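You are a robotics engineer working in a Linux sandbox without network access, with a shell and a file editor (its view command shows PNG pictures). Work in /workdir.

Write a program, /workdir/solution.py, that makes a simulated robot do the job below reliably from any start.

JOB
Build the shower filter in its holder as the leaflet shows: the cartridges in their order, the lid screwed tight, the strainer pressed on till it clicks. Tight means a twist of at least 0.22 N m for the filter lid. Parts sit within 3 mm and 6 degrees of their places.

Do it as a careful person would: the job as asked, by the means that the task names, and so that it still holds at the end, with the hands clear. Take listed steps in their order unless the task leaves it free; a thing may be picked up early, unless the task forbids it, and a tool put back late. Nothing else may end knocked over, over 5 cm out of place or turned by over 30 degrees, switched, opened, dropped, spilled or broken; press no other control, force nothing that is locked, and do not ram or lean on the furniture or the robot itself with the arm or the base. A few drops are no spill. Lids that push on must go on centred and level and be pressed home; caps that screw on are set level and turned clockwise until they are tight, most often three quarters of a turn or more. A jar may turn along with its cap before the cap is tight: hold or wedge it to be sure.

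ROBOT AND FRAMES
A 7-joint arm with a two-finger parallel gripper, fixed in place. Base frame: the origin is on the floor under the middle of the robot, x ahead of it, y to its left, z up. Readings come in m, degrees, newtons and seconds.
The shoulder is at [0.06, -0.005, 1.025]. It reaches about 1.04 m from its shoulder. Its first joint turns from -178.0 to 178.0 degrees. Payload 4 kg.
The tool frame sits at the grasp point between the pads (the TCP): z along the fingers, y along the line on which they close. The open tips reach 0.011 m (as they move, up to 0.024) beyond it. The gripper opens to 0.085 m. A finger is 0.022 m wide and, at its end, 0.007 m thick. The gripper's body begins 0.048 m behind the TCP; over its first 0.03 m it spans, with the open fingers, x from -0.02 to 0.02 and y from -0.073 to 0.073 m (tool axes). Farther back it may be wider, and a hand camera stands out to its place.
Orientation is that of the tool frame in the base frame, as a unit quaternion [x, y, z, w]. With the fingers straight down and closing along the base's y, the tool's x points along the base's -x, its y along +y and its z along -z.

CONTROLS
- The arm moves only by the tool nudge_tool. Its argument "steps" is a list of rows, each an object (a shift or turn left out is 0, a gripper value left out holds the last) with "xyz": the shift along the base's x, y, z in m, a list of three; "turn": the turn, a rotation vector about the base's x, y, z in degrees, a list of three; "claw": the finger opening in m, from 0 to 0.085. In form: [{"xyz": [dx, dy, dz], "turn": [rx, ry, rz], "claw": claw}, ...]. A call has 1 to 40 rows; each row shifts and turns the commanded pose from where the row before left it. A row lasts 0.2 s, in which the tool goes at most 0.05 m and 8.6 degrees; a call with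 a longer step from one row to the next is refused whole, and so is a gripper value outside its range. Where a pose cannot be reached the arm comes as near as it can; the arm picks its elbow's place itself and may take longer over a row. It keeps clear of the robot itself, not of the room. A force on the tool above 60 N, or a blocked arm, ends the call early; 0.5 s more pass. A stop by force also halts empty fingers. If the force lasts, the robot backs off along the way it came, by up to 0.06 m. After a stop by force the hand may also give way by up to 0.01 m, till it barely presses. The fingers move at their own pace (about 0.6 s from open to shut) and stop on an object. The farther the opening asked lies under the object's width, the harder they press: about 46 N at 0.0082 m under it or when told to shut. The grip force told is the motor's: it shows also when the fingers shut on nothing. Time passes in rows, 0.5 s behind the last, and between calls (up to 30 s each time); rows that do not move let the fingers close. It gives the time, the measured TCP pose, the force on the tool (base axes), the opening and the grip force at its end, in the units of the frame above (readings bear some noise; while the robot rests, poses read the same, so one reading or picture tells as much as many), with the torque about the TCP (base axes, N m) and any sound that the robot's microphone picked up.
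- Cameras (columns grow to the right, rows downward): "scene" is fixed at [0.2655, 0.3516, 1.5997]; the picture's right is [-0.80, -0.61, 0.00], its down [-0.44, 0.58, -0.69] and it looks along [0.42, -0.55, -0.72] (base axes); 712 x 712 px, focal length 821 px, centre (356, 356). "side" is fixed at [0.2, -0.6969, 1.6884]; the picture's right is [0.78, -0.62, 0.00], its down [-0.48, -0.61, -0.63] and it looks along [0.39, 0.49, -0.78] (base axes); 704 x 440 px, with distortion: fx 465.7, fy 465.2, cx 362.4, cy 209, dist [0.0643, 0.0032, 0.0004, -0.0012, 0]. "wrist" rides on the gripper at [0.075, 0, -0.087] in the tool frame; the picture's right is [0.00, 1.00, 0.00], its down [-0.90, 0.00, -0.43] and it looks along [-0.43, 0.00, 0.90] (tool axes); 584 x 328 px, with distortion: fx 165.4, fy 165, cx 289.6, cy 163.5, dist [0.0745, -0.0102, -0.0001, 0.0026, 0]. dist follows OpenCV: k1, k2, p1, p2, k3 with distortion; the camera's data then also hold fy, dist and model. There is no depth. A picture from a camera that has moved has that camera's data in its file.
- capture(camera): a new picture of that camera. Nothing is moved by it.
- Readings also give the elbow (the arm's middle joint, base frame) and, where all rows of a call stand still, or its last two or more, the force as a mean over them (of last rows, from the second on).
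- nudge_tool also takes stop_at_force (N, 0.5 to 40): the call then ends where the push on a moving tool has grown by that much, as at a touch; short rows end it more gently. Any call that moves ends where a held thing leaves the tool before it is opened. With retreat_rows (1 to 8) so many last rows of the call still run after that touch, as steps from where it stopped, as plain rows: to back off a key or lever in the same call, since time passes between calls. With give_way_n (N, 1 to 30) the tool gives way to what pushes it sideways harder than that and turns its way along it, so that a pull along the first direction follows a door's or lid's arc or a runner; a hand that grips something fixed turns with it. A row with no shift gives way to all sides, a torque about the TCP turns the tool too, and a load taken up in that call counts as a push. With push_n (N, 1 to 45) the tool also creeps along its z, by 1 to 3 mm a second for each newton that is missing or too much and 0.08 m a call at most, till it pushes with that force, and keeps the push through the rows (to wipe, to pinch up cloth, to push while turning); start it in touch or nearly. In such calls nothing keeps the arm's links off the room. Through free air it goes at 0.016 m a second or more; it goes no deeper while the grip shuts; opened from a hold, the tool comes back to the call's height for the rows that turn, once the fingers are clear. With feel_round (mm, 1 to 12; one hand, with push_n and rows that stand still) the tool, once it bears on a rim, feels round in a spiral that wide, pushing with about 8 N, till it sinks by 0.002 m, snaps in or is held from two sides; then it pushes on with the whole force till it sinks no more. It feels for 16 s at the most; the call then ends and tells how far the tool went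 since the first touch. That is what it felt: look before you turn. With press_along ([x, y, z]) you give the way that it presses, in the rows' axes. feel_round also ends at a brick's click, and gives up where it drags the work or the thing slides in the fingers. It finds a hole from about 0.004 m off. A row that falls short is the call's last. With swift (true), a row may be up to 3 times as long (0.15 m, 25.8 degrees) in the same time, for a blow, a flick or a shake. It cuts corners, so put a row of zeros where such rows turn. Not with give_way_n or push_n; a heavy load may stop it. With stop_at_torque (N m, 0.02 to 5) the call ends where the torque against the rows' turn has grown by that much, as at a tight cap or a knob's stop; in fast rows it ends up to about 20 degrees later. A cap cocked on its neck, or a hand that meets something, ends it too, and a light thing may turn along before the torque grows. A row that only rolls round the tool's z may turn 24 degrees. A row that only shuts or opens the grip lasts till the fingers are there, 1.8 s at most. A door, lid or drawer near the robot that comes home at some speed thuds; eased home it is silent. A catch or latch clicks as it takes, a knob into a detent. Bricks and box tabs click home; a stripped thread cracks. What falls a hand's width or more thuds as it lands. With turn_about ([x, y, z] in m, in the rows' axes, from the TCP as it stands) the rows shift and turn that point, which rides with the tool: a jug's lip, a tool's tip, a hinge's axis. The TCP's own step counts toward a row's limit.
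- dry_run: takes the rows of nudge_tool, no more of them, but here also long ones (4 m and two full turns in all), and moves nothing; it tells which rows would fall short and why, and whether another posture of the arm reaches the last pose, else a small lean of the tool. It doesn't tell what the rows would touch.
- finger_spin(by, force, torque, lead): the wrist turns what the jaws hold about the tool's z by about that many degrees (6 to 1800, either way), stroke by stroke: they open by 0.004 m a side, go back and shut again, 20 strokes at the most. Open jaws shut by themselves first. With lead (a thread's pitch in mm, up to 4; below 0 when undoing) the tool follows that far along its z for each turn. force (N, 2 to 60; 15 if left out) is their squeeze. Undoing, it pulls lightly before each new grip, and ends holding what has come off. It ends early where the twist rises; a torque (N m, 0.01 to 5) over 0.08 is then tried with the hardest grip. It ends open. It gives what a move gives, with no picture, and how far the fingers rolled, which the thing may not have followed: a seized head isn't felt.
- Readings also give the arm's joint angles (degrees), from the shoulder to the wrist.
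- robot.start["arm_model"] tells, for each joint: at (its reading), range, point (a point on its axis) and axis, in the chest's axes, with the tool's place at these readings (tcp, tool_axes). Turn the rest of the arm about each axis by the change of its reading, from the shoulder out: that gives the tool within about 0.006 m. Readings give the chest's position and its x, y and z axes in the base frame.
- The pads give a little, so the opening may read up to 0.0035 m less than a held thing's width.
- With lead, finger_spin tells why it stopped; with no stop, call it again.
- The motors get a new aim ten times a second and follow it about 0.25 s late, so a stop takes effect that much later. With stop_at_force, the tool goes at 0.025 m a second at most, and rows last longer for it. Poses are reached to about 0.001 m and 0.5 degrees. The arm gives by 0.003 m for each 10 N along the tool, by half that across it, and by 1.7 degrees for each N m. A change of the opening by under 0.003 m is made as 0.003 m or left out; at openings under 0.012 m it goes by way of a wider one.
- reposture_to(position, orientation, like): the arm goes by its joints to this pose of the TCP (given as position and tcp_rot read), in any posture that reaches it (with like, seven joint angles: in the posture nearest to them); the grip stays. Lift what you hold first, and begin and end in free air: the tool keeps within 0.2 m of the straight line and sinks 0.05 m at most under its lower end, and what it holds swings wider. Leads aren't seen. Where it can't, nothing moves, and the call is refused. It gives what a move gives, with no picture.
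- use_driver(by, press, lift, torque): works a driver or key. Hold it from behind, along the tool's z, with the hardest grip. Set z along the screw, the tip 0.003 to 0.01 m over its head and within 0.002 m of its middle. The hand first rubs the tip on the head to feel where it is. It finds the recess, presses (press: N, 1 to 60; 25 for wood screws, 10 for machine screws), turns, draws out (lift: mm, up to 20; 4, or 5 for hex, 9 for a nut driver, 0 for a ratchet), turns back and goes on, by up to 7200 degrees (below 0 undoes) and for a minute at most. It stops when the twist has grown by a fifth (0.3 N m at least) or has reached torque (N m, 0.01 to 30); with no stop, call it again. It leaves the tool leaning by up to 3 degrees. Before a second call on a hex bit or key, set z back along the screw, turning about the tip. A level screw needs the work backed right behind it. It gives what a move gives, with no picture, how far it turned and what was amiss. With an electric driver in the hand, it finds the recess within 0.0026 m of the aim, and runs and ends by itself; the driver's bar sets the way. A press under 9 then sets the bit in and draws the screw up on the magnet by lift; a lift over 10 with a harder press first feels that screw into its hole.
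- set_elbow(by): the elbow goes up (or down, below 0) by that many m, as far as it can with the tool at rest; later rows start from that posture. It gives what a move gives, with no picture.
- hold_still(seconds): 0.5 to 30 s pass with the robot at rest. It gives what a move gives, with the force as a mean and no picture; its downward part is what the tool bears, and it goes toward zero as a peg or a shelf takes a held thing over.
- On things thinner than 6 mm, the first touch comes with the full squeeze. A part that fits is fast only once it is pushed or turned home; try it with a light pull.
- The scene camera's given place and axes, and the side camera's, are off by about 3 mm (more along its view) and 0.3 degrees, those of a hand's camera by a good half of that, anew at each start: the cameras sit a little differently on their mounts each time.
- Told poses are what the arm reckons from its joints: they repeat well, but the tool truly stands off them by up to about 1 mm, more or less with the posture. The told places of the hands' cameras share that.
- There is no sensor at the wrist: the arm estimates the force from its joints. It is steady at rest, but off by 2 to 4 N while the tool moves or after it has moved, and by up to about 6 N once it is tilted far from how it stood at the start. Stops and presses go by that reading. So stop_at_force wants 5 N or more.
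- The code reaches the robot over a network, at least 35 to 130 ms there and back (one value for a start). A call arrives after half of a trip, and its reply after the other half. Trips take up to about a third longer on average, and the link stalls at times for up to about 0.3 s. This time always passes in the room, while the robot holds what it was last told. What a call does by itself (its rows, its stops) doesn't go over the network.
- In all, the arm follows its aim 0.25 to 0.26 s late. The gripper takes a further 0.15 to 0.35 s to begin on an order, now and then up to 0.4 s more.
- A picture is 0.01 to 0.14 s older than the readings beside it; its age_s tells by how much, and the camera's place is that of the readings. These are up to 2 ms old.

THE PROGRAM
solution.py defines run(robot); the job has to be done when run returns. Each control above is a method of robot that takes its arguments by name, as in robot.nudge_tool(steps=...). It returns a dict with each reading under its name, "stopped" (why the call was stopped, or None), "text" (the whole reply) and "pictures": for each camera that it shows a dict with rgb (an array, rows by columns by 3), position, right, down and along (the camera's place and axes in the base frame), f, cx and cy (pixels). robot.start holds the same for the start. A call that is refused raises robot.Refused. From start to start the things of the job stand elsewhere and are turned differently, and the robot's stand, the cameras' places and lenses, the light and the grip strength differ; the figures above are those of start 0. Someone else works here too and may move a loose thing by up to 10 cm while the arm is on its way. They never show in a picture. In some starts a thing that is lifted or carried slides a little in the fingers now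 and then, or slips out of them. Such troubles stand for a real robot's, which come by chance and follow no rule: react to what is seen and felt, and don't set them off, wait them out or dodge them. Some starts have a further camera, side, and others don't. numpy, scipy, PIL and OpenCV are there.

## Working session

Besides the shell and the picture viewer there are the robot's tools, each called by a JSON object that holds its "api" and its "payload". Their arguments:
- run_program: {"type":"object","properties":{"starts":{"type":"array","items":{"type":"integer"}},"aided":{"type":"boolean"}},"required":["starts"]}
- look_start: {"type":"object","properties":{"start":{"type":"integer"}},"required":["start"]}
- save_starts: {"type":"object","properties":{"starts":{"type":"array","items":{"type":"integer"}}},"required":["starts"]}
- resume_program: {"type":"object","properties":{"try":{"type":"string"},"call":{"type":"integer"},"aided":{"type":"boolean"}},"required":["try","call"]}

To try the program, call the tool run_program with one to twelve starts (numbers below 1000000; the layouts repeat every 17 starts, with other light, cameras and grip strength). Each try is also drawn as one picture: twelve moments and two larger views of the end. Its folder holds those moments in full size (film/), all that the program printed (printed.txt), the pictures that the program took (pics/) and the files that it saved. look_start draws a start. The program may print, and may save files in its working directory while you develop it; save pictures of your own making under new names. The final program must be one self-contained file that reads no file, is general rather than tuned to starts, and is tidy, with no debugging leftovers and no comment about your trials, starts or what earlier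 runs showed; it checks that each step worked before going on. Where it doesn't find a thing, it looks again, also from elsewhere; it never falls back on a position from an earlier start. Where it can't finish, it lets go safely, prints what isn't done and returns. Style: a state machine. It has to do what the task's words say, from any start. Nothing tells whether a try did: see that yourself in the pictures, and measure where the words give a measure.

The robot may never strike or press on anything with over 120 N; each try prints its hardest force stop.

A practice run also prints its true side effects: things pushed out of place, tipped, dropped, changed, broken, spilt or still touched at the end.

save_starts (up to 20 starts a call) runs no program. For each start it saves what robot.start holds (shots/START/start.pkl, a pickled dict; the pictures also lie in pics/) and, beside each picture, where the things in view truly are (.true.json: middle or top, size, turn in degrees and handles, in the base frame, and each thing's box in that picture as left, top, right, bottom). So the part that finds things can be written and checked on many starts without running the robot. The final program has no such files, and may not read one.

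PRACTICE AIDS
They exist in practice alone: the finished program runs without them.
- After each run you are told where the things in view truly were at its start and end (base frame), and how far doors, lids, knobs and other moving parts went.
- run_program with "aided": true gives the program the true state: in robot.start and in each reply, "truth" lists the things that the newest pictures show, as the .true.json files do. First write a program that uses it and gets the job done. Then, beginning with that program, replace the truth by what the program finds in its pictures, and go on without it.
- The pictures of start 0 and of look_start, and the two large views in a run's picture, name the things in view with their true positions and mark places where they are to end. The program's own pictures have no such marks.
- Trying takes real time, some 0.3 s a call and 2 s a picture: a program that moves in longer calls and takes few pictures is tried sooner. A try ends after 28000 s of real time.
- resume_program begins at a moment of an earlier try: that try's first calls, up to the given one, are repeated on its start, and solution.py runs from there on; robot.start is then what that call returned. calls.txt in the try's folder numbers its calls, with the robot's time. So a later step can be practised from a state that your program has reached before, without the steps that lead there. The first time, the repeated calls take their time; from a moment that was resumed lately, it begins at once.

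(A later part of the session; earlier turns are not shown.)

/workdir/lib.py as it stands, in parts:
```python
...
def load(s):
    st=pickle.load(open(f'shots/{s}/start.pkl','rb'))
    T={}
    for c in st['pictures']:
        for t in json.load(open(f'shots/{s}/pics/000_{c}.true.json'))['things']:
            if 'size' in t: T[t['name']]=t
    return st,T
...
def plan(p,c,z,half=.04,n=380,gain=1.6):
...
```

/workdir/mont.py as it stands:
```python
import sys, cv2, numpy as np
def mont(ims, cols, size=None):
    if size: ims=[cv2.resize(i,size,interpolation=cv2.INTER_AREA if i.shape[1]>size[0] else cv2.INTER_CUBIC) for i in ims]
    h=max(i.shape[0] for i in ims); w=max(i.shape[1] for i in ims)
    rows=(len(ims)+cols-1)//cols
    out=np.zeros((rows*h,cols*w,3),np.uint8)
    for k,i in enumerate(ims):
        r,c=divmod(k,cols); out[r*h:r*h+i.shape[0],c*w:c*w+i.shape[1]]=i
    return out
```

{"api": "resume_program", "payload": {"try": "023_start1", "call": 80, "aided": true}}

```text
start 1: the program ran to its end; ended at 192 s after 75 calls; force stops 0; side effects: none; picture: runs/030_start1/film.png
truly, at the start (base frame, m): red seal middle [0.686, 0.02, 0.819], turned -96.0 degrees; white filter cartridge middle [0.569, -0.192, 0.818], turned -14.0 degrees; black filter cartridge middle [0.579, 0.064, 0.818], turned -27.0 degrees; orange filter cartridge middle [0.517, -0.101, 0.818], turned 168.0 degrees; clear sleeve middle [0.699, 0.162, 0.844], turned 22.0 degrees; filter lid middle [0.613, -0.416, 0.825], turned 163.0 degrees; blue strainer middle [0.547, -0.272, 0.816], turned 94.0 degrees; filter foot middle [0.631, -0.126, 0.868], turned -96.0 degrees; filter work board middle [0.616, -0.124, 0.812], turned -96.0 degrees; dabber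 dish middle [0.764, -0.425, 0.89], slid to -0.0 (shut 0.0, open 0.004); polish remover dabber middle [0.764, -0.425, 0.841], turned -96.0 degrees
truly, at the end (base frame, m): red seal middle [0.631, -0.126, 0.841], turned -97.0 degrees; white filter cartridge middle [0.57, -0.192, 0.818], turned -14.0 degrees; black filter cartridge middle [0.579, 0.064, 0.818], turned -27.0 degrees; orange filter cartridge middle [0.517, -0.101, 0.818], turned 168.0 degrees; clear sleeve middle [0.699, 0.162, 0.844], turned 22.0 degrees; filter lid middle [0.613, -0.416, 0.825], turned 163.0 degrees; blue strainer middle [0.547, -0.272, 0.816], turned 94.0 degrees; filter foot middle [0.631, -0.125, 0.868], turned -96.0 degrees; filter work board middle [0.616, -0.124, 0.812], turned -96.0 degrees; filter leaflet middle [0.834, -0.146, 0.933], turned -96.0 degrees; dabber dish middle [0.764, -0.425, 0.89], slid to -0.0 (shut 0.0, open 0.004); spare toothbrush head middle [0.808, 0.128, 0.838], turned -96.0 degrees; nail care drawer middle [0.714, -0.234, 0.659], slid to 0.0 (shut 0.0, open 0.425); polish remover dabber middle [0.764, -0.425, 0.841], turned -96.0 degrees; spare toothbrush head middle [0.811, 0.158, 0.838], turned -96.0 degrees; roller set lid middle [1.028, -0.029, 0.89], turned to -0.0 degrees (shut 0.0, open 92.0)
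truly, parts that move: dabber dish slides from 0 (shut) to 4 (open) mm: -0 at the start, -0 to -0 on the way, -0 at the end; nail care drawer slides from 0 (shut) to 425 (open) mm: 0 at the start, 0 to 0 on the way, 0 at the end; wax warmer lid turns from 0 (shut) to 100 (open) degrees: -0 at the start, -0 to -0 on the way, -0 at the end; roller set lid turns from 0 (shut) to 92 (open) degrees: -0 at the start, -0 to -0 on the way, -0 at the end
```

```bash
cd /workdir && grep -E '^X|laid|flush|pressed' runs/030*/out.txt; python3 -c "
from lib import *
L=pickle.load(open(glob.glob('runs/030*/log.pkl')[0],'rb'))
cv2.imwrite('v.png',np.hstack([plan(p,[.631,-.126],.845,.042,340) for w,p in L if 'press' in w][:4]))"
```

```text
   laid [ 0.6333 -0.1341] [ 0.6302 -0.1253] TRUE [0.635, -0.137] z0.822 tilt 34 yaw -101.0
   laid [ 0.6306 -0.1262] [ 0.6302 -0.1253] TRUE [0.632, -0.127] z0.836 tilt 11 yaw -96.0
X before TRUE [0.631, -0.126] z0.839 tilt 6 yaw -97.0 [0.839, 0.851] TRUE [0.631, -0.126] z0.808 tilt 0 yaw -96.0
X loaded TRUE [0.631, -0.126] z0.840 tilt 2 yaw -97.0 [0.84, 0.847] TRUE [0.631, -0.126] z0.808 tilt 0 yaw -96.0
   flush -0.0038 [-3.7, -0.3, 21.4] 0.0415
X before TRUE [0.632, -0.126] z0.840 tilt 2 yaw -97.0 [0.84, 0.847] TRUE [0.631, -0.126] z0.808 tilt 0 yaw -96.0
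X loaded TRUE [0.631, -0.126] z0.838 tilt 0 yaw -97.0 [0.838, 0.843] TRUE [0.631, -0.125] z0.808 tilt 0 yaw -96.0
   pressed 22 -0.0017 0.0465
   laid [ 0.6302 -0.1255] [ 0.6302 -0.1253] TRUE [0.631, -0.126] z0.838 tilt 0 yaw -97.0
```

View /workdir/v.png

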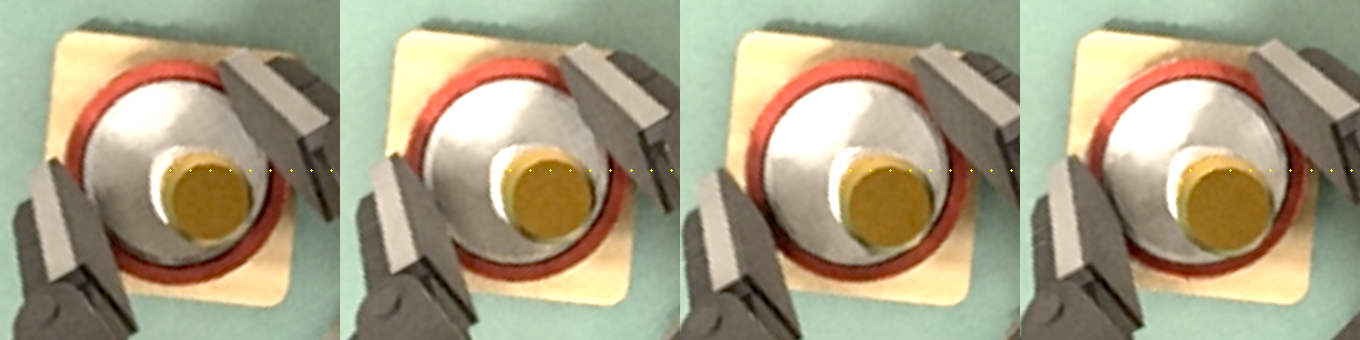

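```bash
cd /workdir && cat mk.sh && wc -l src/*.py && cat src/a_head.py src/a2_parts.py src/c_arm.py
```

```text
cd /workdir; cat src/a_head.py src/a2_parts.py src/b_vis.py src/b2_find.py src/c_arm.py $(ls src/d_*.py 2>/dev/null) > m.py; cat m.py dev.py > solution.py
   58 src/a2_parts.py
   62 src/a_head.py
  117 src/b2_find.py
   77 src/b_vis.py
  181 src/c_arm.py
  618 src/d_job.py
 1113 total
"""Builds the shower filter: seal, three cartridges, sleeve, lid and strainer.

The job is a state machine (class Build). Parts are found as circles in the
wrist camera's pictures. They are held with the hand leaning forward, which
keeps the palm clear of the foot's post and puts the camera right above them.
Lengths are in metres, angles in degrees, and positions in the base frame.
"""
from collections import Counter
from contextlib import suppress
from dataclasses import dataclass

import cv2
import numpy as np
from scipy.spatial.transform import Rotation

MAT_TOP = 0.808
MAT_SIZE = np.array([0.86, 0.236])
POST_TOP = MAT_TOP + 0.120
TRAVEL_Z = MAT_TOP + 0.205
SURVEY_Z = MAT_TOP + 0.230
FIRM = 0.010            # how far under a part's width the fingers are asked to go
LEAN = 35.0
YAWS = range(-120, 121, 10)
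GRASPS = [(yaw, lean) for yaw in YAWS for lean in (LEAN, 50.0)]
UP = np.array([0.0, 0.0, 1.0])


def heading(angle):
    """Level unit vector(s) at an angle from the base's x."""
    return np.stack([np.cos(np.radians(angle)), np.sin(np.radians(angle))], -1)


def bearing(vector):
    return float(np.degrees(np.arctan2(vector[1], vector[0])))


def apart(first, second):
    """Level distance between two points."""
    return float(np.linalg.norm(first[:2] - second[:2]))


def at(xy, z):
    """Level point(s) lifted to a height."""
    xy = np.asarray(xy, float)[..., :2]
    return np.concatenate([xy, np.full(xy.shape[:-1] + (1,), z)], -1)


def hand(yaw, lean=LEAN):
    """Tool orientation: fingers leaning towards the yaw, camera on top."""
    return Rotation.from_euler("ZYX", [yaw, -lean, 180], degrees=True)


def tip_reach(opening):
    """How far the fingertips stand beyond the TCP at an opening."""
    return np.sqrt(0.0571 ** 2 - (opening / 2 - 0.0049) ** 2) - 0.032


def tcp_for(corner, yaw, opening, lean=LEAN):
    """TCP position that puts the middle of the pads' lowest corners there."""
    return corner - hand(yaw, lean).apply([-0.011, 0, tip_reach(opening)])


# Colours are ranges of log red/green, log blue/green and log brightness.
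TONES = np.float32([[1, -1, 0], [0, -1, 1], [1 / 3, 1 / 3, 1 / 3]]).T
CONTRAST = TONES * np.float32([1.6, 1.2, 1.0])
WHITE = ((0.20, -0.12, -0.40), (0.40, 0.13, 3))
GREY = ((0.20, -0.12, -0.90), (0.40, 0.13, 3))
BLACK = ((0.15, -0.10, -4), (0.40, 0.22, -0.45))
ORANGE = ((0.52, -3, -4), (3, -0.50, 3))
BLUE = ((-3, 0.14, -4), (0.16, 3, 3))
RED = ((0.62, -0.45, -4), (3, 0.10, 3))
BRASS = ((0.36, -3, -4), (0.72, -0.20, -0.10))
CHROME = ((0.20, -0.55, -4), (0.58, 0.15, 3))
WOOD = ((0.34, -0.38, -0.90), (0.52, -0.15, 3))
PALE_WOOD = ((0.34, -0.38, -0.20), (0.52, -0.15, 3))
GREEN = ((-0.14, -0.14, -1.00), (0.16, 0.14, 0.70))


@dataclass(frozen=True)
class Part:
    """A round part; heights on it count from its underside."""
    name: str
    radius: float
    height: float
    edges: tuple            # (radius, height) of circles that show from above, best first
    bands: tuple            # (radius, height, colour) of rings that tell it from the others
    seat: float = MAT_TOP   # height of its underside when it is set in place
    hold: float = 0.003     # height on it of the pads' lowest corners


def cartridge(name, colour, level):
    return Part(name, 0.021, 0.020, ((0.02105, 0.019), (0.0065, 0.018)),
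                ((0.014, 0.020, colour),), seat=MAT_TOP + 0.041 + 0.020 * level)


FOOT = Part("foot", 0.029, 0.041, ((0.02235, 0.040), (0.0046, 0.120)),
            ((0.016, 0.041, GREY), (0.036, 0.016, WOOD)))
PEDESTAL = Part("seal's pedestal", 0.025, 0.011, ((0.0218, 0.011),), ((0.012, 0.011, PALE_WOOD),))
SEAL = Part("red seal", 0.028, 0.005, (), (), seat=MAT_TOP + 0.030)
CARTRIDGES = (cartridge("white cartridge", WHITE, 0), cartridge("black cartridge", BLACK, 1),
              cartridge("orange cartridge", ORANGE, 2))
SLEEVE = Part("clear sleeve", 0.0268, 0.073, ((0.0268, 0.073), (0.0227, 0.0)),
              ((0.012, 0.0, GREEN),), seat=MAT_TOP + 0.035, hold=0.047)
LID = Part("lid", 0.0275, 0.034, ((0.00955, 0.034), (0.0271, 0.019)),
           ((0.009, 0.034, BRASS), (0.020, 0.020, CHROME)), seat=MAT_TOP + 0.110, hold=0.004)
STRAINER = Part("blue strainer", 0.014, 0.017, ((0.0140, 0.016), (0.0088, 0.017)),
                ((0.0115, 0.017, BLUE),), seat=MAT_TOP + 0.1255)
LEAFLET_ORDER = (SEAL, *CARTRIDGES, SLEEVE, LID, STRAINER)

LID_PITCH = 0.0015
LID_TRAVEL = 0.006
LID_TWIST = 0.40        # N m; leaves a margin over the 0.22 asked for the estimate's error
SEAL_MIDLINE = 0.025
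SEAL_LEAN = 45.0
PEDESTAL_TOP = MAT_TOP + PEDESTAL.height
HOLDER_SIZE = 0.068
HOLDER_TOP = MAT_TOP + 0.016
BOSS_TOP = FOOT.seat + FOOT.height


def hand_outline(opening):
    """Points (tool axes) on the pads, links, body, cable box and camera."""
    half, tip = opening / 2, tip_reach(opening)
    boxes = [((-0.011, 0.011), (half, half + 0.007), (tip - 0.020, tip)),
             ((-0.014, 0.014), (half, half + 0.020), (-0.040, tip - 0.020)),
             ((-0.020, 0.020), (0.0, 0.056 + 0.4 * half), (-0.085, -0.048)),
             ((-0.045, 0.045), (0.0, 0.045), (-0.200, -0.085)),
             ((-0.062, -0.045), (0.0, 0.020), (-0.145, -0.105)),
             ((0.060, 0.090), (0.0, 0.020), (-0.105, -0.070))]
    points = np.vstack([
        np.reshape(np.meshgrid(*(np.linspace(a, b, 2 + int((b - a) / 0.011)) for a, b in box)),
                   (3, -1)).T for box in boxes])
    return np.vstack([points, points * [1, -1, 1]])


class Kinematics:
    """The arm's joint model, used to choose comfortable postures."""

    def __init__(self, start):
        model = start["arm_model"]
        chest = np.array(start["chest axes"])
        origin = np.array(start["chest position"])
        self.zero = np.array(model["at"])
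        self.limits = np.array(model["range"]).T
        self.points = np.array(model["point"]) @ chest + origin
        axes = np.array(model["axis"]) @ chest
        self.axes = axes / np.linalg.norm(axes, axis=1, keepdims=True)
        self.tcp = np.array(model["tcp"]) @ chest + origin
        self.tool = (np.array(model["tool_axes"]) @ chest).T

    def azimuth(self, position):
        return bearing(np.asarray(position)[:2] - self.points[0, :2])

    def forward(self, joints):
        """TCP position, tool axes and Jacobian at these joint angles."""
        spins = Rotation.from_rotvec(self.axes * np.radians(joints - self.zero)[:, None])
        turn, shift, points, axes = np.eye(3), np.zeros(3), [], []
        for point, axis, spin in zip(self.points, self.axes, spins.as_matrix()):
            points.append(turn @ point + shift)
            axes.append(turn @ axis)
            shift = shift + turn @ (point - spin @ point)
            turn = turn @ spin
        tcp = turn @ self.tcp + shift
        return tcp, turn @ self.tool, np.hstack([np.cross(axes, tcp - points), axes]).T

    def posture(self, position, yaw, lean):
        """Elbow-up joint angles for a pose, or None if it is out of reach."""
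        azimuth = self.azimuth(position)
        twist = yaw - azimuth
        joints = np.array([azimuth, 30, 0, 80, -np.clip(twist, -lean, lean), 60, twist])
        wanted = hand(yaw, lean).as_matrix()
        scale = np.array([1, 1, 1, 0.3, 0.3, 0.3])
        ease = np.diag([1, 1, 0.15, 1, 1, 1, 1])
        for _ in range(30):
            tcp, tool, jacobian = self.forward(joints)
            error = scale * np.r_[position - tcp, Rotation.from_matrix(wanted @ tool.T).as_rotvec()]
            if np.linalg.norm(error) < 5e-4:
                return joints
            jacobian = scale[:, None] * jacobian
            damped = jacobian @ ease @ jacobian.T + 1e-4 * np.eye(6)
            step = np.degrees(ease @ jacobian.T @ np.linalg.solve(damped, error))
            joints = np.clip(joints + step * min(1, 20 / np.abs(step).max()), *self.limits)
        return None

    def comfort(self, position, yaw, lean):
        """Degrees to the nearest joint limit or straight wrist; None if out of reach."""
        joints = self.posture(position, yaw, lean)
        if joints is None:
            return None
        return min(np.abs(joints - self.limits).min(), joints[5])


class Arm:
    """Motions, in terms of TCP position, yaw and lean."""

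    def __init__(self, robot):
        self.robot = robot
        self.reading = robot.start
        self.model = Kinematics(robot.start)
        self.yaw = self.lean = None
        self.sounds = ""

    @property
    def position(self):
        return np.array(self.reading["position"])

    @property
    def rotation(self):
        return Rotation.from_quat(self.reading["tcp_rot"])

    @property
    def opening(self):
        return self.reading["gripper_width"]

    def to_tool(self, point):
        return self.rotation.inv().apply(point - self.position)

    def to_base(self, point):
        return self.position + self.rotation.apply(point)

    def nudge(self, rows, **options):
        """Runs the rows; tells whether the call was stopped."""
        for first in range(0, len(rows), 40):
            self.reading = self.robot.nudge_tool(steps=rows[first:first + 40], **options)
            self.sounds += f" {self.reading.get('heard') or ''}".rstrip()
            if self.reading["stopped"]:
                return True
        return False

    def rows_to(self, position, yaw, lean, step):
        shift = position - self.position
        swing = np.hypot(yaw - self.yaw, lean - self.lean)
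        count = int(np.ceil(max(1, np.linalg.norm(shift) / step, swing / 7)))
        slack = (self.rotation * hand(self.yaw, self.lean).inv()).as_rotvec()
        count += int(np.degrees(np.linalg.norm(slack)))
        path = [Rotation.from_rotvec(slack * rest) * hand(*angles) for *angles, rest in
                np.linspace([self.yaw, self.lean, 1], [yaw, lean, 0], count + 1)]
        return [{"xyz": (shift / count).tolist(),
                 "turn": (after * before.inv()).as_rotvec(degrees=True).tolist()}
                for before, after in zip(path, path[1:])]

    def move(self, position, yaw=None, lean=None, claw=None, step=0.04, **options):
        """Goes straight to a pose; tells whether the call was stopped."""
        yaw = self.yaw if yaw is None else yaw
        lean = self.lean if lean is None else lean
        rows = self.rows_to(position, yaw, lean, step)
        if claw is not None:
            rows[0]["claw"] = float(claw)
        self.yaw, self.lean = yaw, lean
        return self.nudge(rows, **options)

    def can_follow(self, position, yaw, lean, drop):
        """Whether the arm gets to a pose from its present posture, and on down."""
        rows = self.rows_to(position, yaw, lean, 0.04)[:39] + [{"xyz": [0, 0, -float(drop)]}]
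        return "would fall short" not in self.robot.dry_run(steps=rows)["text"]

    def is_at(self, position):
        twist = (self.rotation * hand(self.yaw, self.lean).inv()).magnitude()
        return np.linalg.norm(position - self.position) < 0.004 and np.degrees(twist) < 2

    def reposture(self, position, yaw, lean):
        joints = self.model.posture(position, yaw, lean)
        like = {} if joints is None else {"like": joints.tolist()}
        self.reading = self.robot.reposture_to(
            position=position.tolist(), orientation=hand(yaw, lean).as_quat().tolist(), **like)
        self.yaw, self.lean = yaw, lean

    def settle(self, position):
        """Trims away the last error; by a small hop, as the arm ignores tiny steps."""
        for _ in range(3):
            error = position - self.position
            if np.linalg.norm(error) > 0.0004:
                self.nudge([{"xyz": (error + 0.0015 * UP).tolist()}, {"xyz": [0, 0, -0.0015]}])

    def press(self, force, **options):
        """Presses straight down and eases off again; returns the reading under load."""
        self.nudge([{}] * 10, push_n=force, press_along=[0, 0, -1], **options)
        loaded = self.reading
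        self.nudge([{}] * 6, push_n=3, press_along=[0, 0, -1])
        return loaded

    def roll(self, angle, step, **options):
        """Turns the upright hand about the vertical; returns how far it turned."""
        count = int(np.ceil(max(abs(angle) / step, 1)))
        self.nudge([{"turn": [0, 0, float(angle / count)]}] * count, **options)
        halfway = hand(self.yaw + angle / 2, 0)
        turned = angle / 2 + (self.rotation * halfway.inv()).as_rotvec(degrees=True)[2]
        self.yaw += turned
        return turned

    def release_twist(self, opening):
        """Opens the fingers; returns the torque about the vertical that they bore.
        As a difference at rest, it is free of the estimate's offset."""
        loaded = self.reading["ft_torque"][2]
        self.grip(opening)
        return loaded - self.reading["ft_torque"][2]

    def grip(self, opening):
        self.nudge([{"claw": float(opening)}])
```

```bash
cd /workdir && sed -n 1,420p src/d_job.py
```

```text
class Stuck(Exception):
    """A step can't be done."""


class Build:
    """The job. Each state does one step, checks it, and returns the next state."""

    def __init__(self, robot):
        self.robot = robot
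        self.arm = Arm(robot)
        self.todo = list(LEAFLET_ORDER)
        self.mount_error = np.zeros(3)
        self.mat = None
        self.axis = None        # where the filter's axis stands
        self.work_yaw = None    # the hand's yaw when it works at the filter
        self.pedestal = None
        self.places = {}        # where each loose part was last seen
        self.held = None        # middle of the held part's underside, in tool axes
        self.size_error = 0.0   # by how much its size in the picture overstates its height
        self.grasp = None       # yaw and lean with which it was taken
        self.blocked = []       # yaws at which the hand met something on its way to the part
        self.pressed_home = False
        self.lid_turn = 0.0
        self.visits = Counter()

    @property
    def part(self):
        return self.todo[0]

    def run(self):
        state = self.find_workplace
        try:
            while state:
                visit = state.__name__, len(self.todo)
                self.visits[visit] += 1
                if self.visits[visit] > (3 if state == self.survey else 8):
                    raise Stuck(f"the step '{state.__name__}' keeps failing")
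                dbg('STATE', visit)  #D
                state = state()
        except (Stuck, self.robot.Refused) as reason:
            self.give_up(reason)

    def repeats(self, state):
        """How often a state has run before for the present part."""
        return self.visits[state, len(self.todo)] - 1

    # Looking

    def look(self):
        picture = self.robot.capture(camera="wrist")["pictures"]["wrist"]
        return View(picture, self.arm.rotation.apply(self.mount_error))

    def on_mat(self, points):
        return (np.abs(self.mat.local(points)) < MAT_SIZE / 2 + 0.02).all(-1)

    def loose_area(self, points):
        return self.on_mat(points) & (np.linalg.norm(points - self.axis, axis=-1) > 0.045)

    def search(self, views, part):
        """The best likeness and place of a thing on the mat in any of these views."""
        finds = [spot_seal(view, view.origin[:2], 0.28, self.on_mat) if part is SEAL else
                 spot(view, part, MAT_TOP, view.origin[:2], 0.28, self.loose_area)
                 for view in views]
        return max(finds, key=lambda find: find[0])

    def note_parts(self, views):
        """Updates the places of the loose parts in view; returns those seen."""
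        seen = []
        for part in self.todo:
            likeness, place = self.search(views, part)
            dbg('   note', part.name, round(likeness, 2), place.round(3))  #D
            if likeness > 0.33:
                self.places[part] = place
                seen.append(part)
        return seen

    # Planning and moving

    def stack_top(self):
        built = [FOOT] + [part for part in LEAFLET_ORDER if part not in self.todo]
        return max(part.seat + part.height for part in built)

    def clearance(self, corner, yaw, opening, lean=LEAN):
        """Room between the hand and the things that it shouldn't touch."""
        points = tcp_for(corner, yaw, opening, lean) + hand(yaw, lean).apply(hand_outline(opening))
        local, heights = self.mat.local(points), points[:, 2]

        def gap(place, radius, top, norm=2):
            aside = np.linalg.norm(local - self.mat.local(place), norm, axis=1) - radius
            return np.maximum(aside, heights - top).min()

        gaps = [gap(self.places[part], part.radius, MAT_TOP + part.height)
                for part in self.todo[1:] if part in self.places]
        if np.linalg.norm(corner[:2] - self.axis) > FOOT.radius:
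            gaps += [gap(self.axis, HOLDER_SIZE / 2, HOLDER_TOP, norm=np.inf),
                     gap(self.axis, 0.007, POST_TOP), gap(self.axis, FOOT.radius, self.stack_top())]
        if self.part is not SEAL:
            gaps.append(gap(self.pedestal, 0.025, PEDESTAL_TOP))
        to_leaflet = 0.45 * (heights - MAT_TOP) - 0.89 * (local[:, 1] - MAT_SIZE[1] / 2) + 0.005
        return min([to_leaflet.min(), *gaps])

    def merit(self, corner, yaw, opening, lean=LEAN):
        """How good a grip pose is: room first, then an easy posture."""
        comforts = [self.arm.model.comfort(position, yaw, lean) for position in
                    (tcp_for(corner, yaw, opening, lean), at(corner, TRAVEL_Z))]
        if None in comforts:
            return -np.inf
        room = self.clearance(corner, yaw, opening, lean)
        return (np.interp(room, [-0.05, 0, 0.008, 0.025], [-40, 0, 10, 13])
                + np.interp(min(comforts), [-20, 5, 25], [-10, 0, 4])
                - 0.01 * abs(yaw - self.mat.yaw) - 0.15 * (lean - LEAN))

    def best(self, options, merit):
        merits = [merit(option) for option in options]
        dbg('   plan', options[int(np.argmax(merits))], round(max(merits), 1))  #D
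        if max(merits) == -np.inf:
            raise Stuck(f"the arm doesn't reach for the {self.part.name}")
        return options[int(np.argmax(merits))]

    def filter_yaw(self, height, opening, lean=LEAN, swing=0):
        """A yaw with room to work at the filter, near the one that it was sighted with."""
        return self.best(YAWS, lambda yaw: self.merit(at(self.axis, height), yaw, opening, lean)
                         - 0.1 * abs(yaw - self.work_yaw - swing))

    def rise(self):
        for _ in range(3):
            if self.arm.position[2] < TRAVEL_Z - 0.005:
                self.arm.move(at(self.arm.position, TRAVEL_Z))

    def travel(self, target, yaw, lean=LEAN, claw=None):
        """Goes over everything to above a TCP position, in a posture that gets down to it."""
        arm = self.arm
        above = at(target, max(target[2], TRAVEL_Z))
        for _ in range(3):
            self.rise()
            if not arm.can_follow(above, yaw, lean, above[2] - target[2]):
                free_air = at(self.mat.place(self.mat.local(above)[0] / 2, -0.14), MAT_TOP + 0.33)
                arm.move(at(arm.position, free_air[2]))
                arm.reposture(free_air, yaw, lean)
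            arm.move(above, yaw, lean, claw)
            if arm.is_at(above):
                return
        raise Stuck("the arm doesn't get where it should")

    def lower(self, target, step=0.005, force=6):
        """Goes gently to a position; tells whether it touched something first."""
        return self.arm.move(target, step=step, stop_at_force=force)

    def touch_down(self, target):
        """Feels for a surface near a TCP position, and stops just clear of it."""
        if not self.lower(target + 0.003 * UP):
            self.arm.settle(target + 0.003 * UP)
            self.lower(target - 0.003 * UP, step=0.0006, force=5)
        touch = self.arm.position
        self.arm.move(touch + 0.008 * UP)
        self.arm.move(touch + 0.002 * UP, step=0.002)
        self.arm.move(at(target, touch[2] + 0.0005))
        return touch[2] - target[2]

    def view_filter(self):
        """A picture from straight above the filter."""
        target = tcp_for(at(self.axis, POST_TOP + 0.035), self.work_yaw, 0.05)
        self.travel(target, self.work_yaw, claw=0.075)
        self.arm.move(target)
        return self.look()

    def touch_filter(self, height, opening, yaw):
        """Sets the fingertips down on both sides of the filter's axis; returns the
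        TCP position that they have at this height."""
        arm = self.arm
        target = tcp_for(at(self.axis, height), yaw, opening)
        arm.move(at(target, max(arm.position[2], target[2] + 0.03)), yaw)
        arm.grip(opening)
        if not self.lower(target + 0.016 * UP):
            arm.settle(target + 0.016 * UP)
            self.lower(target - 0.003 * UP, step=0.003)
        return target

    # States: finding things

    def find_workplace(self):
        pictures = self.robot.start["pictures"]
        self.mat = find_mat(View(picture) for picture in pictures.values())
        for side in (-0.25, 0.25):
            if self.mat is None:
                self.arm.reposture(np.array([0.38, side, MAT_TOP + 0.35]), 0, LEAN)
                self.mat = find_mat(View(self.robot.capture(camera=name)["pictures"][name])
                                    for name in pictures)
        if self.mat is None:
            raise Stuck("the work mat isn't to be seen")
        self.arm.reposture(at(self.mat.place(0, -0.14), SURVEY_Z), self.mat.yaw, LEAN)
        return self.calibrate

    def calibrate(self):
        arm = self.arm
        arm.grip(0.085)
        errors = []
        for ahead in (-0.14, -0.10, -0.06):
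            arm.move(at(self.mat.place(0, ahead), SURVEY_Z))
            view = self.look()
            errors.append(camera_error(view, arm.position, arm.rotation, 0.085))
        self.mount_error = self.mount_error + np.median(errors, 0)
        view = self.look()
        self.mat = find_mat([view]) or self.mat
        likeness, self.axis = spot(view, FOOT, MAT_TOP, self.mat.centre, 0.25, self.on_mat)
        dbg('   mount', (hand(0).apply(errors) * 1000).round(1).tolist(), self.mat, likeness, self.axis)  #D
        return self.survey if likeness > 0.1 else self.calibrate

    def survey(self):
        again = self.repeats("survey")
        ahead = -0.04 if again % 2 else -0.14
        views = []
        for right in np.linspace(0.3, -0.3, 3 + min(again, 2)):
            self.travel(at(self.mat.place(right, ahead), SURVEY_Z), self.mat.yaw, claw=0.085)
            views.append(self.look())
        if self.pedestal is None:
            self.pedestal = self.search(views, PEDESTAL)[1]
        if self.part not in self.note_parts(views):
            return self.check_seat if self.repeats("carry") >= 0 else self.survey
        return self.sight_foot if self.work_yaw is None else self.seek

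    def sight_foot(self):
        corner = at(self.axis, SEAL.seat)
        self.work_yaw = self.best(YAWS, lambda yaw: self.merit(corner, yaw, 0.06))
        view = self.view_filter()
        likeness, place = spot(view, FOOT, MAT_TOP, self.axis, 0.12)
        if likeness < 0.3:
            self.work_yaw = None
            return self.calibrate
        moved = np.linalg.norm(place - self.axis)
        self.axis = measure(view, FOOT, place, MAT_TOP)[:2]
        dbg('   foot', likeness, measure(view, FOOT, place, MAT_TOP).round(4))  #D
        return self.sight_foot if moved > 0.01 else self.seek

    def seek(self):
        """Looks for the next part from above where it was last seen."""
        if self.part not in self.places:
            return self.survey
        last = self.places[self.part]
        yaw = self.arm.model.azimuth(last)
        self.travel(at(last - 0.05 * heading(yaw), TRAVEL_Z), yaw, claw=0.085)
        if self.part not in self.note_parts([self.look()]):
            return self.survey
        place = self.places[self.part]
        if apart(place, last) > 0.03:
            return self.seek
        if self.part is not SEAL:
            return self.pick
        if apart(place, self.axis) < SEAL_MIDLINE:
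            return self.seat_seal
        untouched = self.repeats("loosen_seal") < 0
        if apart(place, self.pedestal) < (0.012 if untouched else 0.004):
            return self.loosen_seal
        return self.pick_seal

    # States: the seal

    def seal_grip(self, centre, side, yaw):
        """The spot on the seal's wall to the left (side 1) or right (-1) of a yaw."""
        return centre + SEAL_MIDLINE * heading(yaw + 90 * side)

    def view_seal(self, yaw, lean):
        """The seal's middle as seen from close by, or None if it has gone."""
        place = self.places[SEAL]
        target = tcp_for(at(place, MAT_TOP + 0.085), yaw, 0.05, lean)
        self.travel(target - 0.08 * UP, yaw, lean, claw=0.055)
        self.arm.move(target)
        self.arm.settle(target)
        centre = measure_seal(self.look(), place, PEDESTAL_TOP + 0.001)
        dbg('   seal', centre, self.pedestal, truth(SEAL))  #D
        if centre is not None:
            self.places[SEAL] = centre
        return centre

    def loosen_seal(self):
        """Draws the seal a little off its pedestal, so that its far side stands up."""
        arm, place = self.arm, self.places[SEAL]

        def merit(yaw):
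            raised = at(place + 0.017 * heading(yaw), PEDESTAL_TOP)
            return min(self.merit(at(place - 0.025 * heading(yaw), PEDESTAL_TOP), yaw, 0.003),
                       max(self.merit(raised, yaw + turn, 0.018, SEAL_LEAN) for turn in (-90, 90)))

        yaw = self.best(YAWS, merit)
        centre = self.view_seal(yaw, LEAN)
        if centre is None:
            return self.seek
        self.pedestal = centre

        def fingers_at(radius, height):
            return tcp_for(at(centre - radius * heading(yaw), PEDESTAL_TOP + height), yaw, 0.003)

        arm.grip(0.003)
        self.lower(fingers_at(0.014, 0.012))
        error = self.touch_down(fingers_at(0.014, 0)) * UP
        dbg('   touch', error)  #D
        if error[2] < 0.003:
            farther = 0.001 * min(self.repeats("loosen_seal"), 3)
            for radius, height in ((0.022, 0), (0.026, -0.0025), (0.029 + farther, -0.0045)):
                arm.move(fingers_at(radius, height) + error, step=0.003)
            arm.move(fingers_at(0.022, 0.006))
        arm.move(fingers_at(0.010, 0.040))
        centre = self.view_seal(yaw, LEAN)
        if centre is None:
            return self.seek
        loose = np.linalg.norm(centre - self.pedestal) > 0.004
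        return self.pick_seal if loose else self.loosen_seal

    def pick_seal(self):
        """Takes the seal by its wall: by the raised side if it leans on the pedestal."""
        arm, place = self.arm, self.places[SEAL]
        if np.linalg.norm(place - self.pedestal) < 0.048:
            floor = PEDESTAL_TOP
            raised = bearing(self.pedestal - place)
            options = [(side, (raised - 90 * side + skew + 180) % 360 - 180, skew)
                       for side in (-1, 1) for skew in range(-45, 46, 15)]
        else:
            floor = MAT_TOP
            options = [(side, yaw, 0) for side in (-1, 1) for yaw in YAWS]
        side, yaw, _ = self.best(options, lambda option: self.merit(
            at(self.seal_grip(place, *option[:2]), floor), option[1], 0.018, SEAL_LEAN)
            - 0.25 * abs(option[2]))
        centre = self.view_seal(yaw, SEAL_LEAN)
        if centre is None or np.linalg.norm(centre - place) > 0.008:
            return self.seek
        target = tcp_for(at(self.seal_grip(centre, side, yaw), floor), yaw, 0.018, SEAL_LEAN)
        arm.grip(0.018)
        self.lower(target + 0.015 * UP)
        error = self.touch_down(target)
        dbg('   touch', error)  #D
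        arm.grip(0.001)
        self.grasp = yaw, SEAL_LEAN
        self.held = arm.to_tool(at(centre, floor + 0.002))
        arm.move(arm.position + 0.02 * UP, step=0.005)
        if arm.opening < 0.003:
            return self.let_go
        return self.fit_seal

    def fit_seal(self):
        """Threads the seal over the post and lays it round the foot's boss."""
        arm = self.arm
        yaw = self.filter_yaw(BOSS_TOP, 0.06, SEAL_LEAN)

        def tcp_at(height):
            return at(self.axis, height) - hand(yaw, SEAL_LEAN).apply(self.held)

        self.travel(tcp_at(BOSS_TOP), yaw, SEAL_LEAN)
        arm.move(tcp_at(POST_TOP + 0.015))
        expected = arm.to_base(self.held)
        centre = measure_seal(self.look(), expected[:2], expected[2] + 0.003)
        dbg('   held', centre, expected, truth(SEAL))  #D
        if centre is None or not self.holding():
            return self.put_back
        self.held = arm.to_tool(at(centre, expected[2]))
        arm.settle(tcp_at(POST_TOP + 0.015))
        target = at(tcp_at(BOSS_TOP), tcp_for(BOSS_TOP * UP, yaw, 0.004, SEAL_LEAN)[2])
        if not self.lower(target + 0.012 * UP):
            arm.settle(target + 0.012 * UP)
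        error = self.touch_down(target)
        dbg('   touch', error)  #D
        if error > 0.02:
            return self.put_back if self.repeats("fit_seal") % 2 else self.fit_seal
        arm.grip(0.013)
        self.held = None
        arm.move(arm.position + 0.012 * UP, step=0.004)
        return self.seat_seal

    def seal_offset(self):
        """How far the seal's middle is from the filter's axis; inf if it isn't there."""
        centre = measure_seal(self.view_filter(), self.axis, BOSS_TOP - 0.004)
        dbg('   laid', centre, self.axis, truth(SEAL))  #D
        if centre is None:
            return np.inf
        self.places[SEAL] = centre
        return apart(centre, self.axis)

    def centre_seal(self):
        """Draws a seal that hangs askew onto the boss, with a finger on each side of the post."""
        arm, opening = self.arm, 0.017
        way = self.axis - self.places[SEAL]
        yaw = self.best(YAWS, lambda yaw: self.merit(at(self.axis, BOSS_TOP), yaw, opening, SEAL_LEAN)
                        - 0.3 * abs((yaw - bearing(way) + 90) % 180 - 90))
        along = heading(yaw) * np.sign(heading(yaw) @ way)

        def fingers_at(distance, height=0.001):
            corner = at(self.axis + distance * along, BOSS_TOP + height)
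            return tcp_for(corner, yaw, opening, SEAL_LEAN)

        start = -0.7 * along @ way
        self.travel(fingers_at(start), yaw, SEAL_LEAN, claw=0.03)
        self.lower(fingers_at(start, 0.025))
        arm.settle(fingers_at(start, 0.025))
        arm.grip(opening)
        self.lower(fingers_at(start), step=0.003)
        self.lower(fingers_at(0.012), step=0.002)
        dbg('   drawn', (arm.position - fingers_at(0.012)) * 1000, arm.reading['force'])  #D
        arm.move(fingers_at(0.006, 0.015), step=0.003)
        return self.seat_seal

    def seat_seal(self):
        """Presses the seal flush with the boss, where it can't escape, then down to the flange."""
        arm = self.arm
        offset = self.seal_offset()
        if offset > 0.004:
            return self.centre_seal if offset < 0.02 else self.survey
        swing = (0, -40, 40)[(self.repeats("check_seal") + 1) % 3]
        yaw = self.filter_yaw(SEAL.seat, 0.06, swing=swing)
        t0 = self.touch_filter(BOSS_TOP, 0.040, yaw)
        l0 = arm.press(22)
        dbg('   flush', round(l0['position'][2] - t0[2], 4), l0['force'], l0['gripper_width'])  #D
        target = self.touch_filter(SEAL.seat + SEAL.height, 0.0475, yaw)
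        for force in (22, 36):
            proud = arm.press(force)["position"][2] - target[2]
            dbg('   pressed', force, round(proud, 4), arm.opening)  #D
            if proud < 0.001:
                break
        arm.grip(0.062)
        self.pressed_home = proud < 0.001
        return self.check_seal
```

```bash
cd /workdir && sed -n 420,620p src/d_job.py
```

```text
    def check_seal(self):
        home = self.pressed_home and self.seal_offset() < 0.003
        return self.next_part if home else self.seat_seal

    # States: the rigid parts

    def pick(self):
        arm, part = self.arm, self.part
        place, width = self.places[part], 2 * part.radius
        opening = width + 0.014

        def corner(centre, yaw):
            return at(centre[:2] - 0.002 * heading(yaw), MAT_TOP + part.hold)

        def merit(grasp):
            yaw, lean = grasp
            shunned = sum(abs(yaw - other) < 15 for other in self.blocked)
            return self.merit(corner(place, yaw), yaw, opening, lean) - 4 * shunned

        yaw, lean = self.grasp = self.best(GRASPS, merit)
        target = tcp_for(corner(place, yaw), yaw, width, lean)
        close = (part.height - part.hold + 0.015) * UP
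        self.travel(target, yaw, lean, claw=opening)
        if self.lower(target + close):
            self.blocked.append(yaw)
            return self.seek
        view = self.look()
        likeness, place = spot(view, part, MAT_TOP, place, 0.008, by_colour=False)
        if likeness < 0.25:
            return self.seek
        centre = measure(view, part, place, MAT_TOP)
        dbg('   close', round(likeness, 2), centre.round(4), truth(part))  #D
        target = tcp_for(corner(centre, yaw), yaw, width, lean)
        arm.settle(target + close)
        self.lower(target)
        if arm.position[2] > target[2] + 0.004:
            self.blocked.append(yaw)
            return self.seek
        arm.grip(width - FIRM)
        self.held = arm.to_tool(at(centre, MAT_TOP))
        seen = self.see_held()
        if seen is None:
            return self.let_go
        self.size_error = seen[2] - MAT_TOP
        return self.carry

    def holding(self):
        width = SEAL.height if self.part is SEAL else 2 * self.part.radius
        return -0.0035 < self.arm.opening - width < 0.003

    def see_held(self):
        """Where the held part's underside shows between the fingers, or None."""
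        if not self.holding():
            return None
        view, expected = self.look(), self.arm.to_base(self.held)
        likeness, place = spot(view, self.part, expected[2], expected[:2], 0.01, by_colour=False)
        dbg('   held', round(likeness, 2), ((measure(view, self.part, place, expected[2]) - expected) * 1000).round(1), truth(self.part))  #D
        return measure(view, self.part, place, expected[2]) if likeness > 0.2 else None

    def carry(self):
        """Brings the part over the filter and sees how it lies in the fingers."""
        arm, part = self.arm, self.part
        yaw = self.filter_yaw(part.seat + part.hold, arm.opening + 0.014, arm.lean)
        entry = at(self.axis, max(POST_TOP, self.stack_top()) + 0.012)
        target = entry - hand(yaw, arm.lean).apply(self.held)
        self.travel(target - (entry[2] - part.seat) * UP, yaw, arm.lean)
        self.lower(target)
        seen = self.see_held()
        if seen is None:
            return self.put_back
        self.held = arm.to_tool(seen - self.size_error * UP)
        arm.settle(entry - arm.rotation.apply(self.held))
        return self.fit

    def fit(self):
        """Lowers the part to its seat, feeling round if it catches on the way."""
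        arm, part = self.arm, self.part
        target = at(self.axis, part.seat) - arm.rotation.apply(self.held)
        self.lower(target - 0.003 * UP, step=0.004)
        dbg('   down', ((arm.position - target) * 1000).round(1))  #D
        if not self.holding():
            return self.let_go
        if arm.position[2] > target[2] + 0.003:
            arm.nudge([{}] * 3, push_n=10, feel_round=3, press_along=[0, 0, -1])
            self.lower(at(arm.position, target[2] - 0.003), step=0.004)
            dbg('   felt', ((arm.position - target) * 1000).round(1))  #D
        if arm.position[2] > target[2] + 0.003:
            return self.put_back if self.repeats("fit") % 2 else self.carry
        self.let_go()
        return self.check_seat

    def press_strainer(self):
        """Presses on the strainer's rim, harder each time, till it clicks."""
        self.touch_filter(STRAINER.seat + STRAINER.height, 0.014, self.work_yaw)
        for force in (20, 32, 45):
            loaded = self.arm.press(force)
            dbg('   pressed', force, loaded["position"], loaded["force"], self.arm.sounds)  #D
            if "snap" in self.arm.sounds or "click" in self.arm.sounds:
                return self.next_part
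        return self.check_seat

    def put_back(self):
        """Sets the held part down where it was taken from."""
        if self.holding():
            target = at(self.places[self.part], MAT_TOP) - hand(*self.grasp).apply(self.held)
            self.travel(target, *self.grasp)
            self.lower(target)
        return self.let_go

    def let_go(self):
        self.arm.grip(min(0.085, self.arm.opening + 0.014))
        self.held = None
        return self.seek

    def check_seat(self):
        part = self.part
        view = self.view_filter()
        likeness, place = spot(view, part, part.seat, self.axis, 0.005, by_colour=part is not SLEEVE)
        found = measure(view, part, place, part.seat)
        dbg('   seat', round(likeness, 2), ((found - at(self.axis, part.seat)) * 1000).round(1), 'post', ((fit_circle(view, self.axis, .0046, POST_TOP)[0] - self.axis) * 1000).round(1), truth(part))  #D
        if likeness < 0.2 or apart(found, self.axis) > 0.0035 or found[2] > part.seat + 0.008:
            return self.seek
        return {LID: self.reach_lid, STRAINER: self.press_strainer}.get(part, self.next_part)

    def lid_grip(self):
        """TCP position of the upright hand that turns the lid."""
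        sunk = min(self.lid_turn / 360 * LID_PITCH, LID_TRAVEL)
        return at(self.axis, LID.seat - sunk + 0.006 + tip_reach(2 * LID.radius))

    def reach_lid(self):
        arm = self.arm
        self.travel(self.lid_grip(), arm.model.azimuth(self.axis), 0, claw=0.07)
        if self.lower(self.lid_grip()) and not arm.is_at(self.lid_grip()):
            return self.check_seat
        return self.screw_lid

    def screw_lid(self):
        """Runs the lid down in long strokes, then tightens it in short ones."""
        arm = self.arm
        wound_back = arm.yaw - arm.reading["joint angles"][6] + 120
        twist = 0
        for _ in range(60):
            free_run = min(360 * LID_TRAVEL / LID_PITCH - 12 - self.lid_turn, 228)
            if arm.yaw - max(free_run, 0) < wound_back - 228:
                arm.roll(wound_back - arm.yaw, 20)
                arm.move(self.lid_grip())
            arm.settle(self.lid_grip())
            arm.grip(2 * LID.radius - FIRM)
            if not self.holding():
                return self.let_go
            if free_run > 6:
                self.lid_turn -= arm.roll(-free_run, 6, stop_at_torque=LID_TWIST)
            self.lid_turn -= arm.roll(-12, 4)
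            before, twist = twist, arm.release_twist(0.068)
            dbg('   stroke', round(self.lid_turn), round(twist, 2))  #D
            if twist > LID_TWIST and before > LID_TWIST / 2:
                return self.check_lid
        raise Stuck("the lid doesn't get tight")

    def check_lid(self):
        """A tight lid has come down on the sleeve; one that stands high is cocked."""
        view = self.view_filter()
        home = LID.seat - LID_TRAVEL
        likeness, place = spot(view, LID, home, self.axis, 0.005)
        found = measure(view, LID, place, home)
        dbg('   screwed', round(likeness, 2), ((found - at(self.axis, home)) * 1000).round(1), truth(LID))  #D
        if found[2] > home + 0.004:
            raise Stuck("the lid binds before it is home")
        self.axis = found[:2]
        return self.next_part

    # States: moving on and ending

    def next_part(self):
        self.todo.pop(0)
        self.blocked.clear()
        self.arm.sounds = ""
        return self.seek if self.todo else self.finish

    def withdraw(self):
        self.travel(at(self.mat.place(0, -0.14), SURVEY_Z), self.mat.yaw)

    def finish(self):
        self.withdraw()
        print("The shower filter is built.")

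    def give_up(self, reason):
        """Sets down what is held, takes the hand away and tells what is left."""
        steps = [] if self.held is None else [self.put_back, self.let_go]
        for step in steps + [self.withdraw] if self.axis is not None else ():
            with suppress(Stuck, self.robot.Refused):
                step()
        left = ", ".join(part.name for part in self.todo) or "taking the hand away"
        print(f"Stopped: {reason}. Not done: {left}.")


def run(robot):
    Build(robot).run()
```

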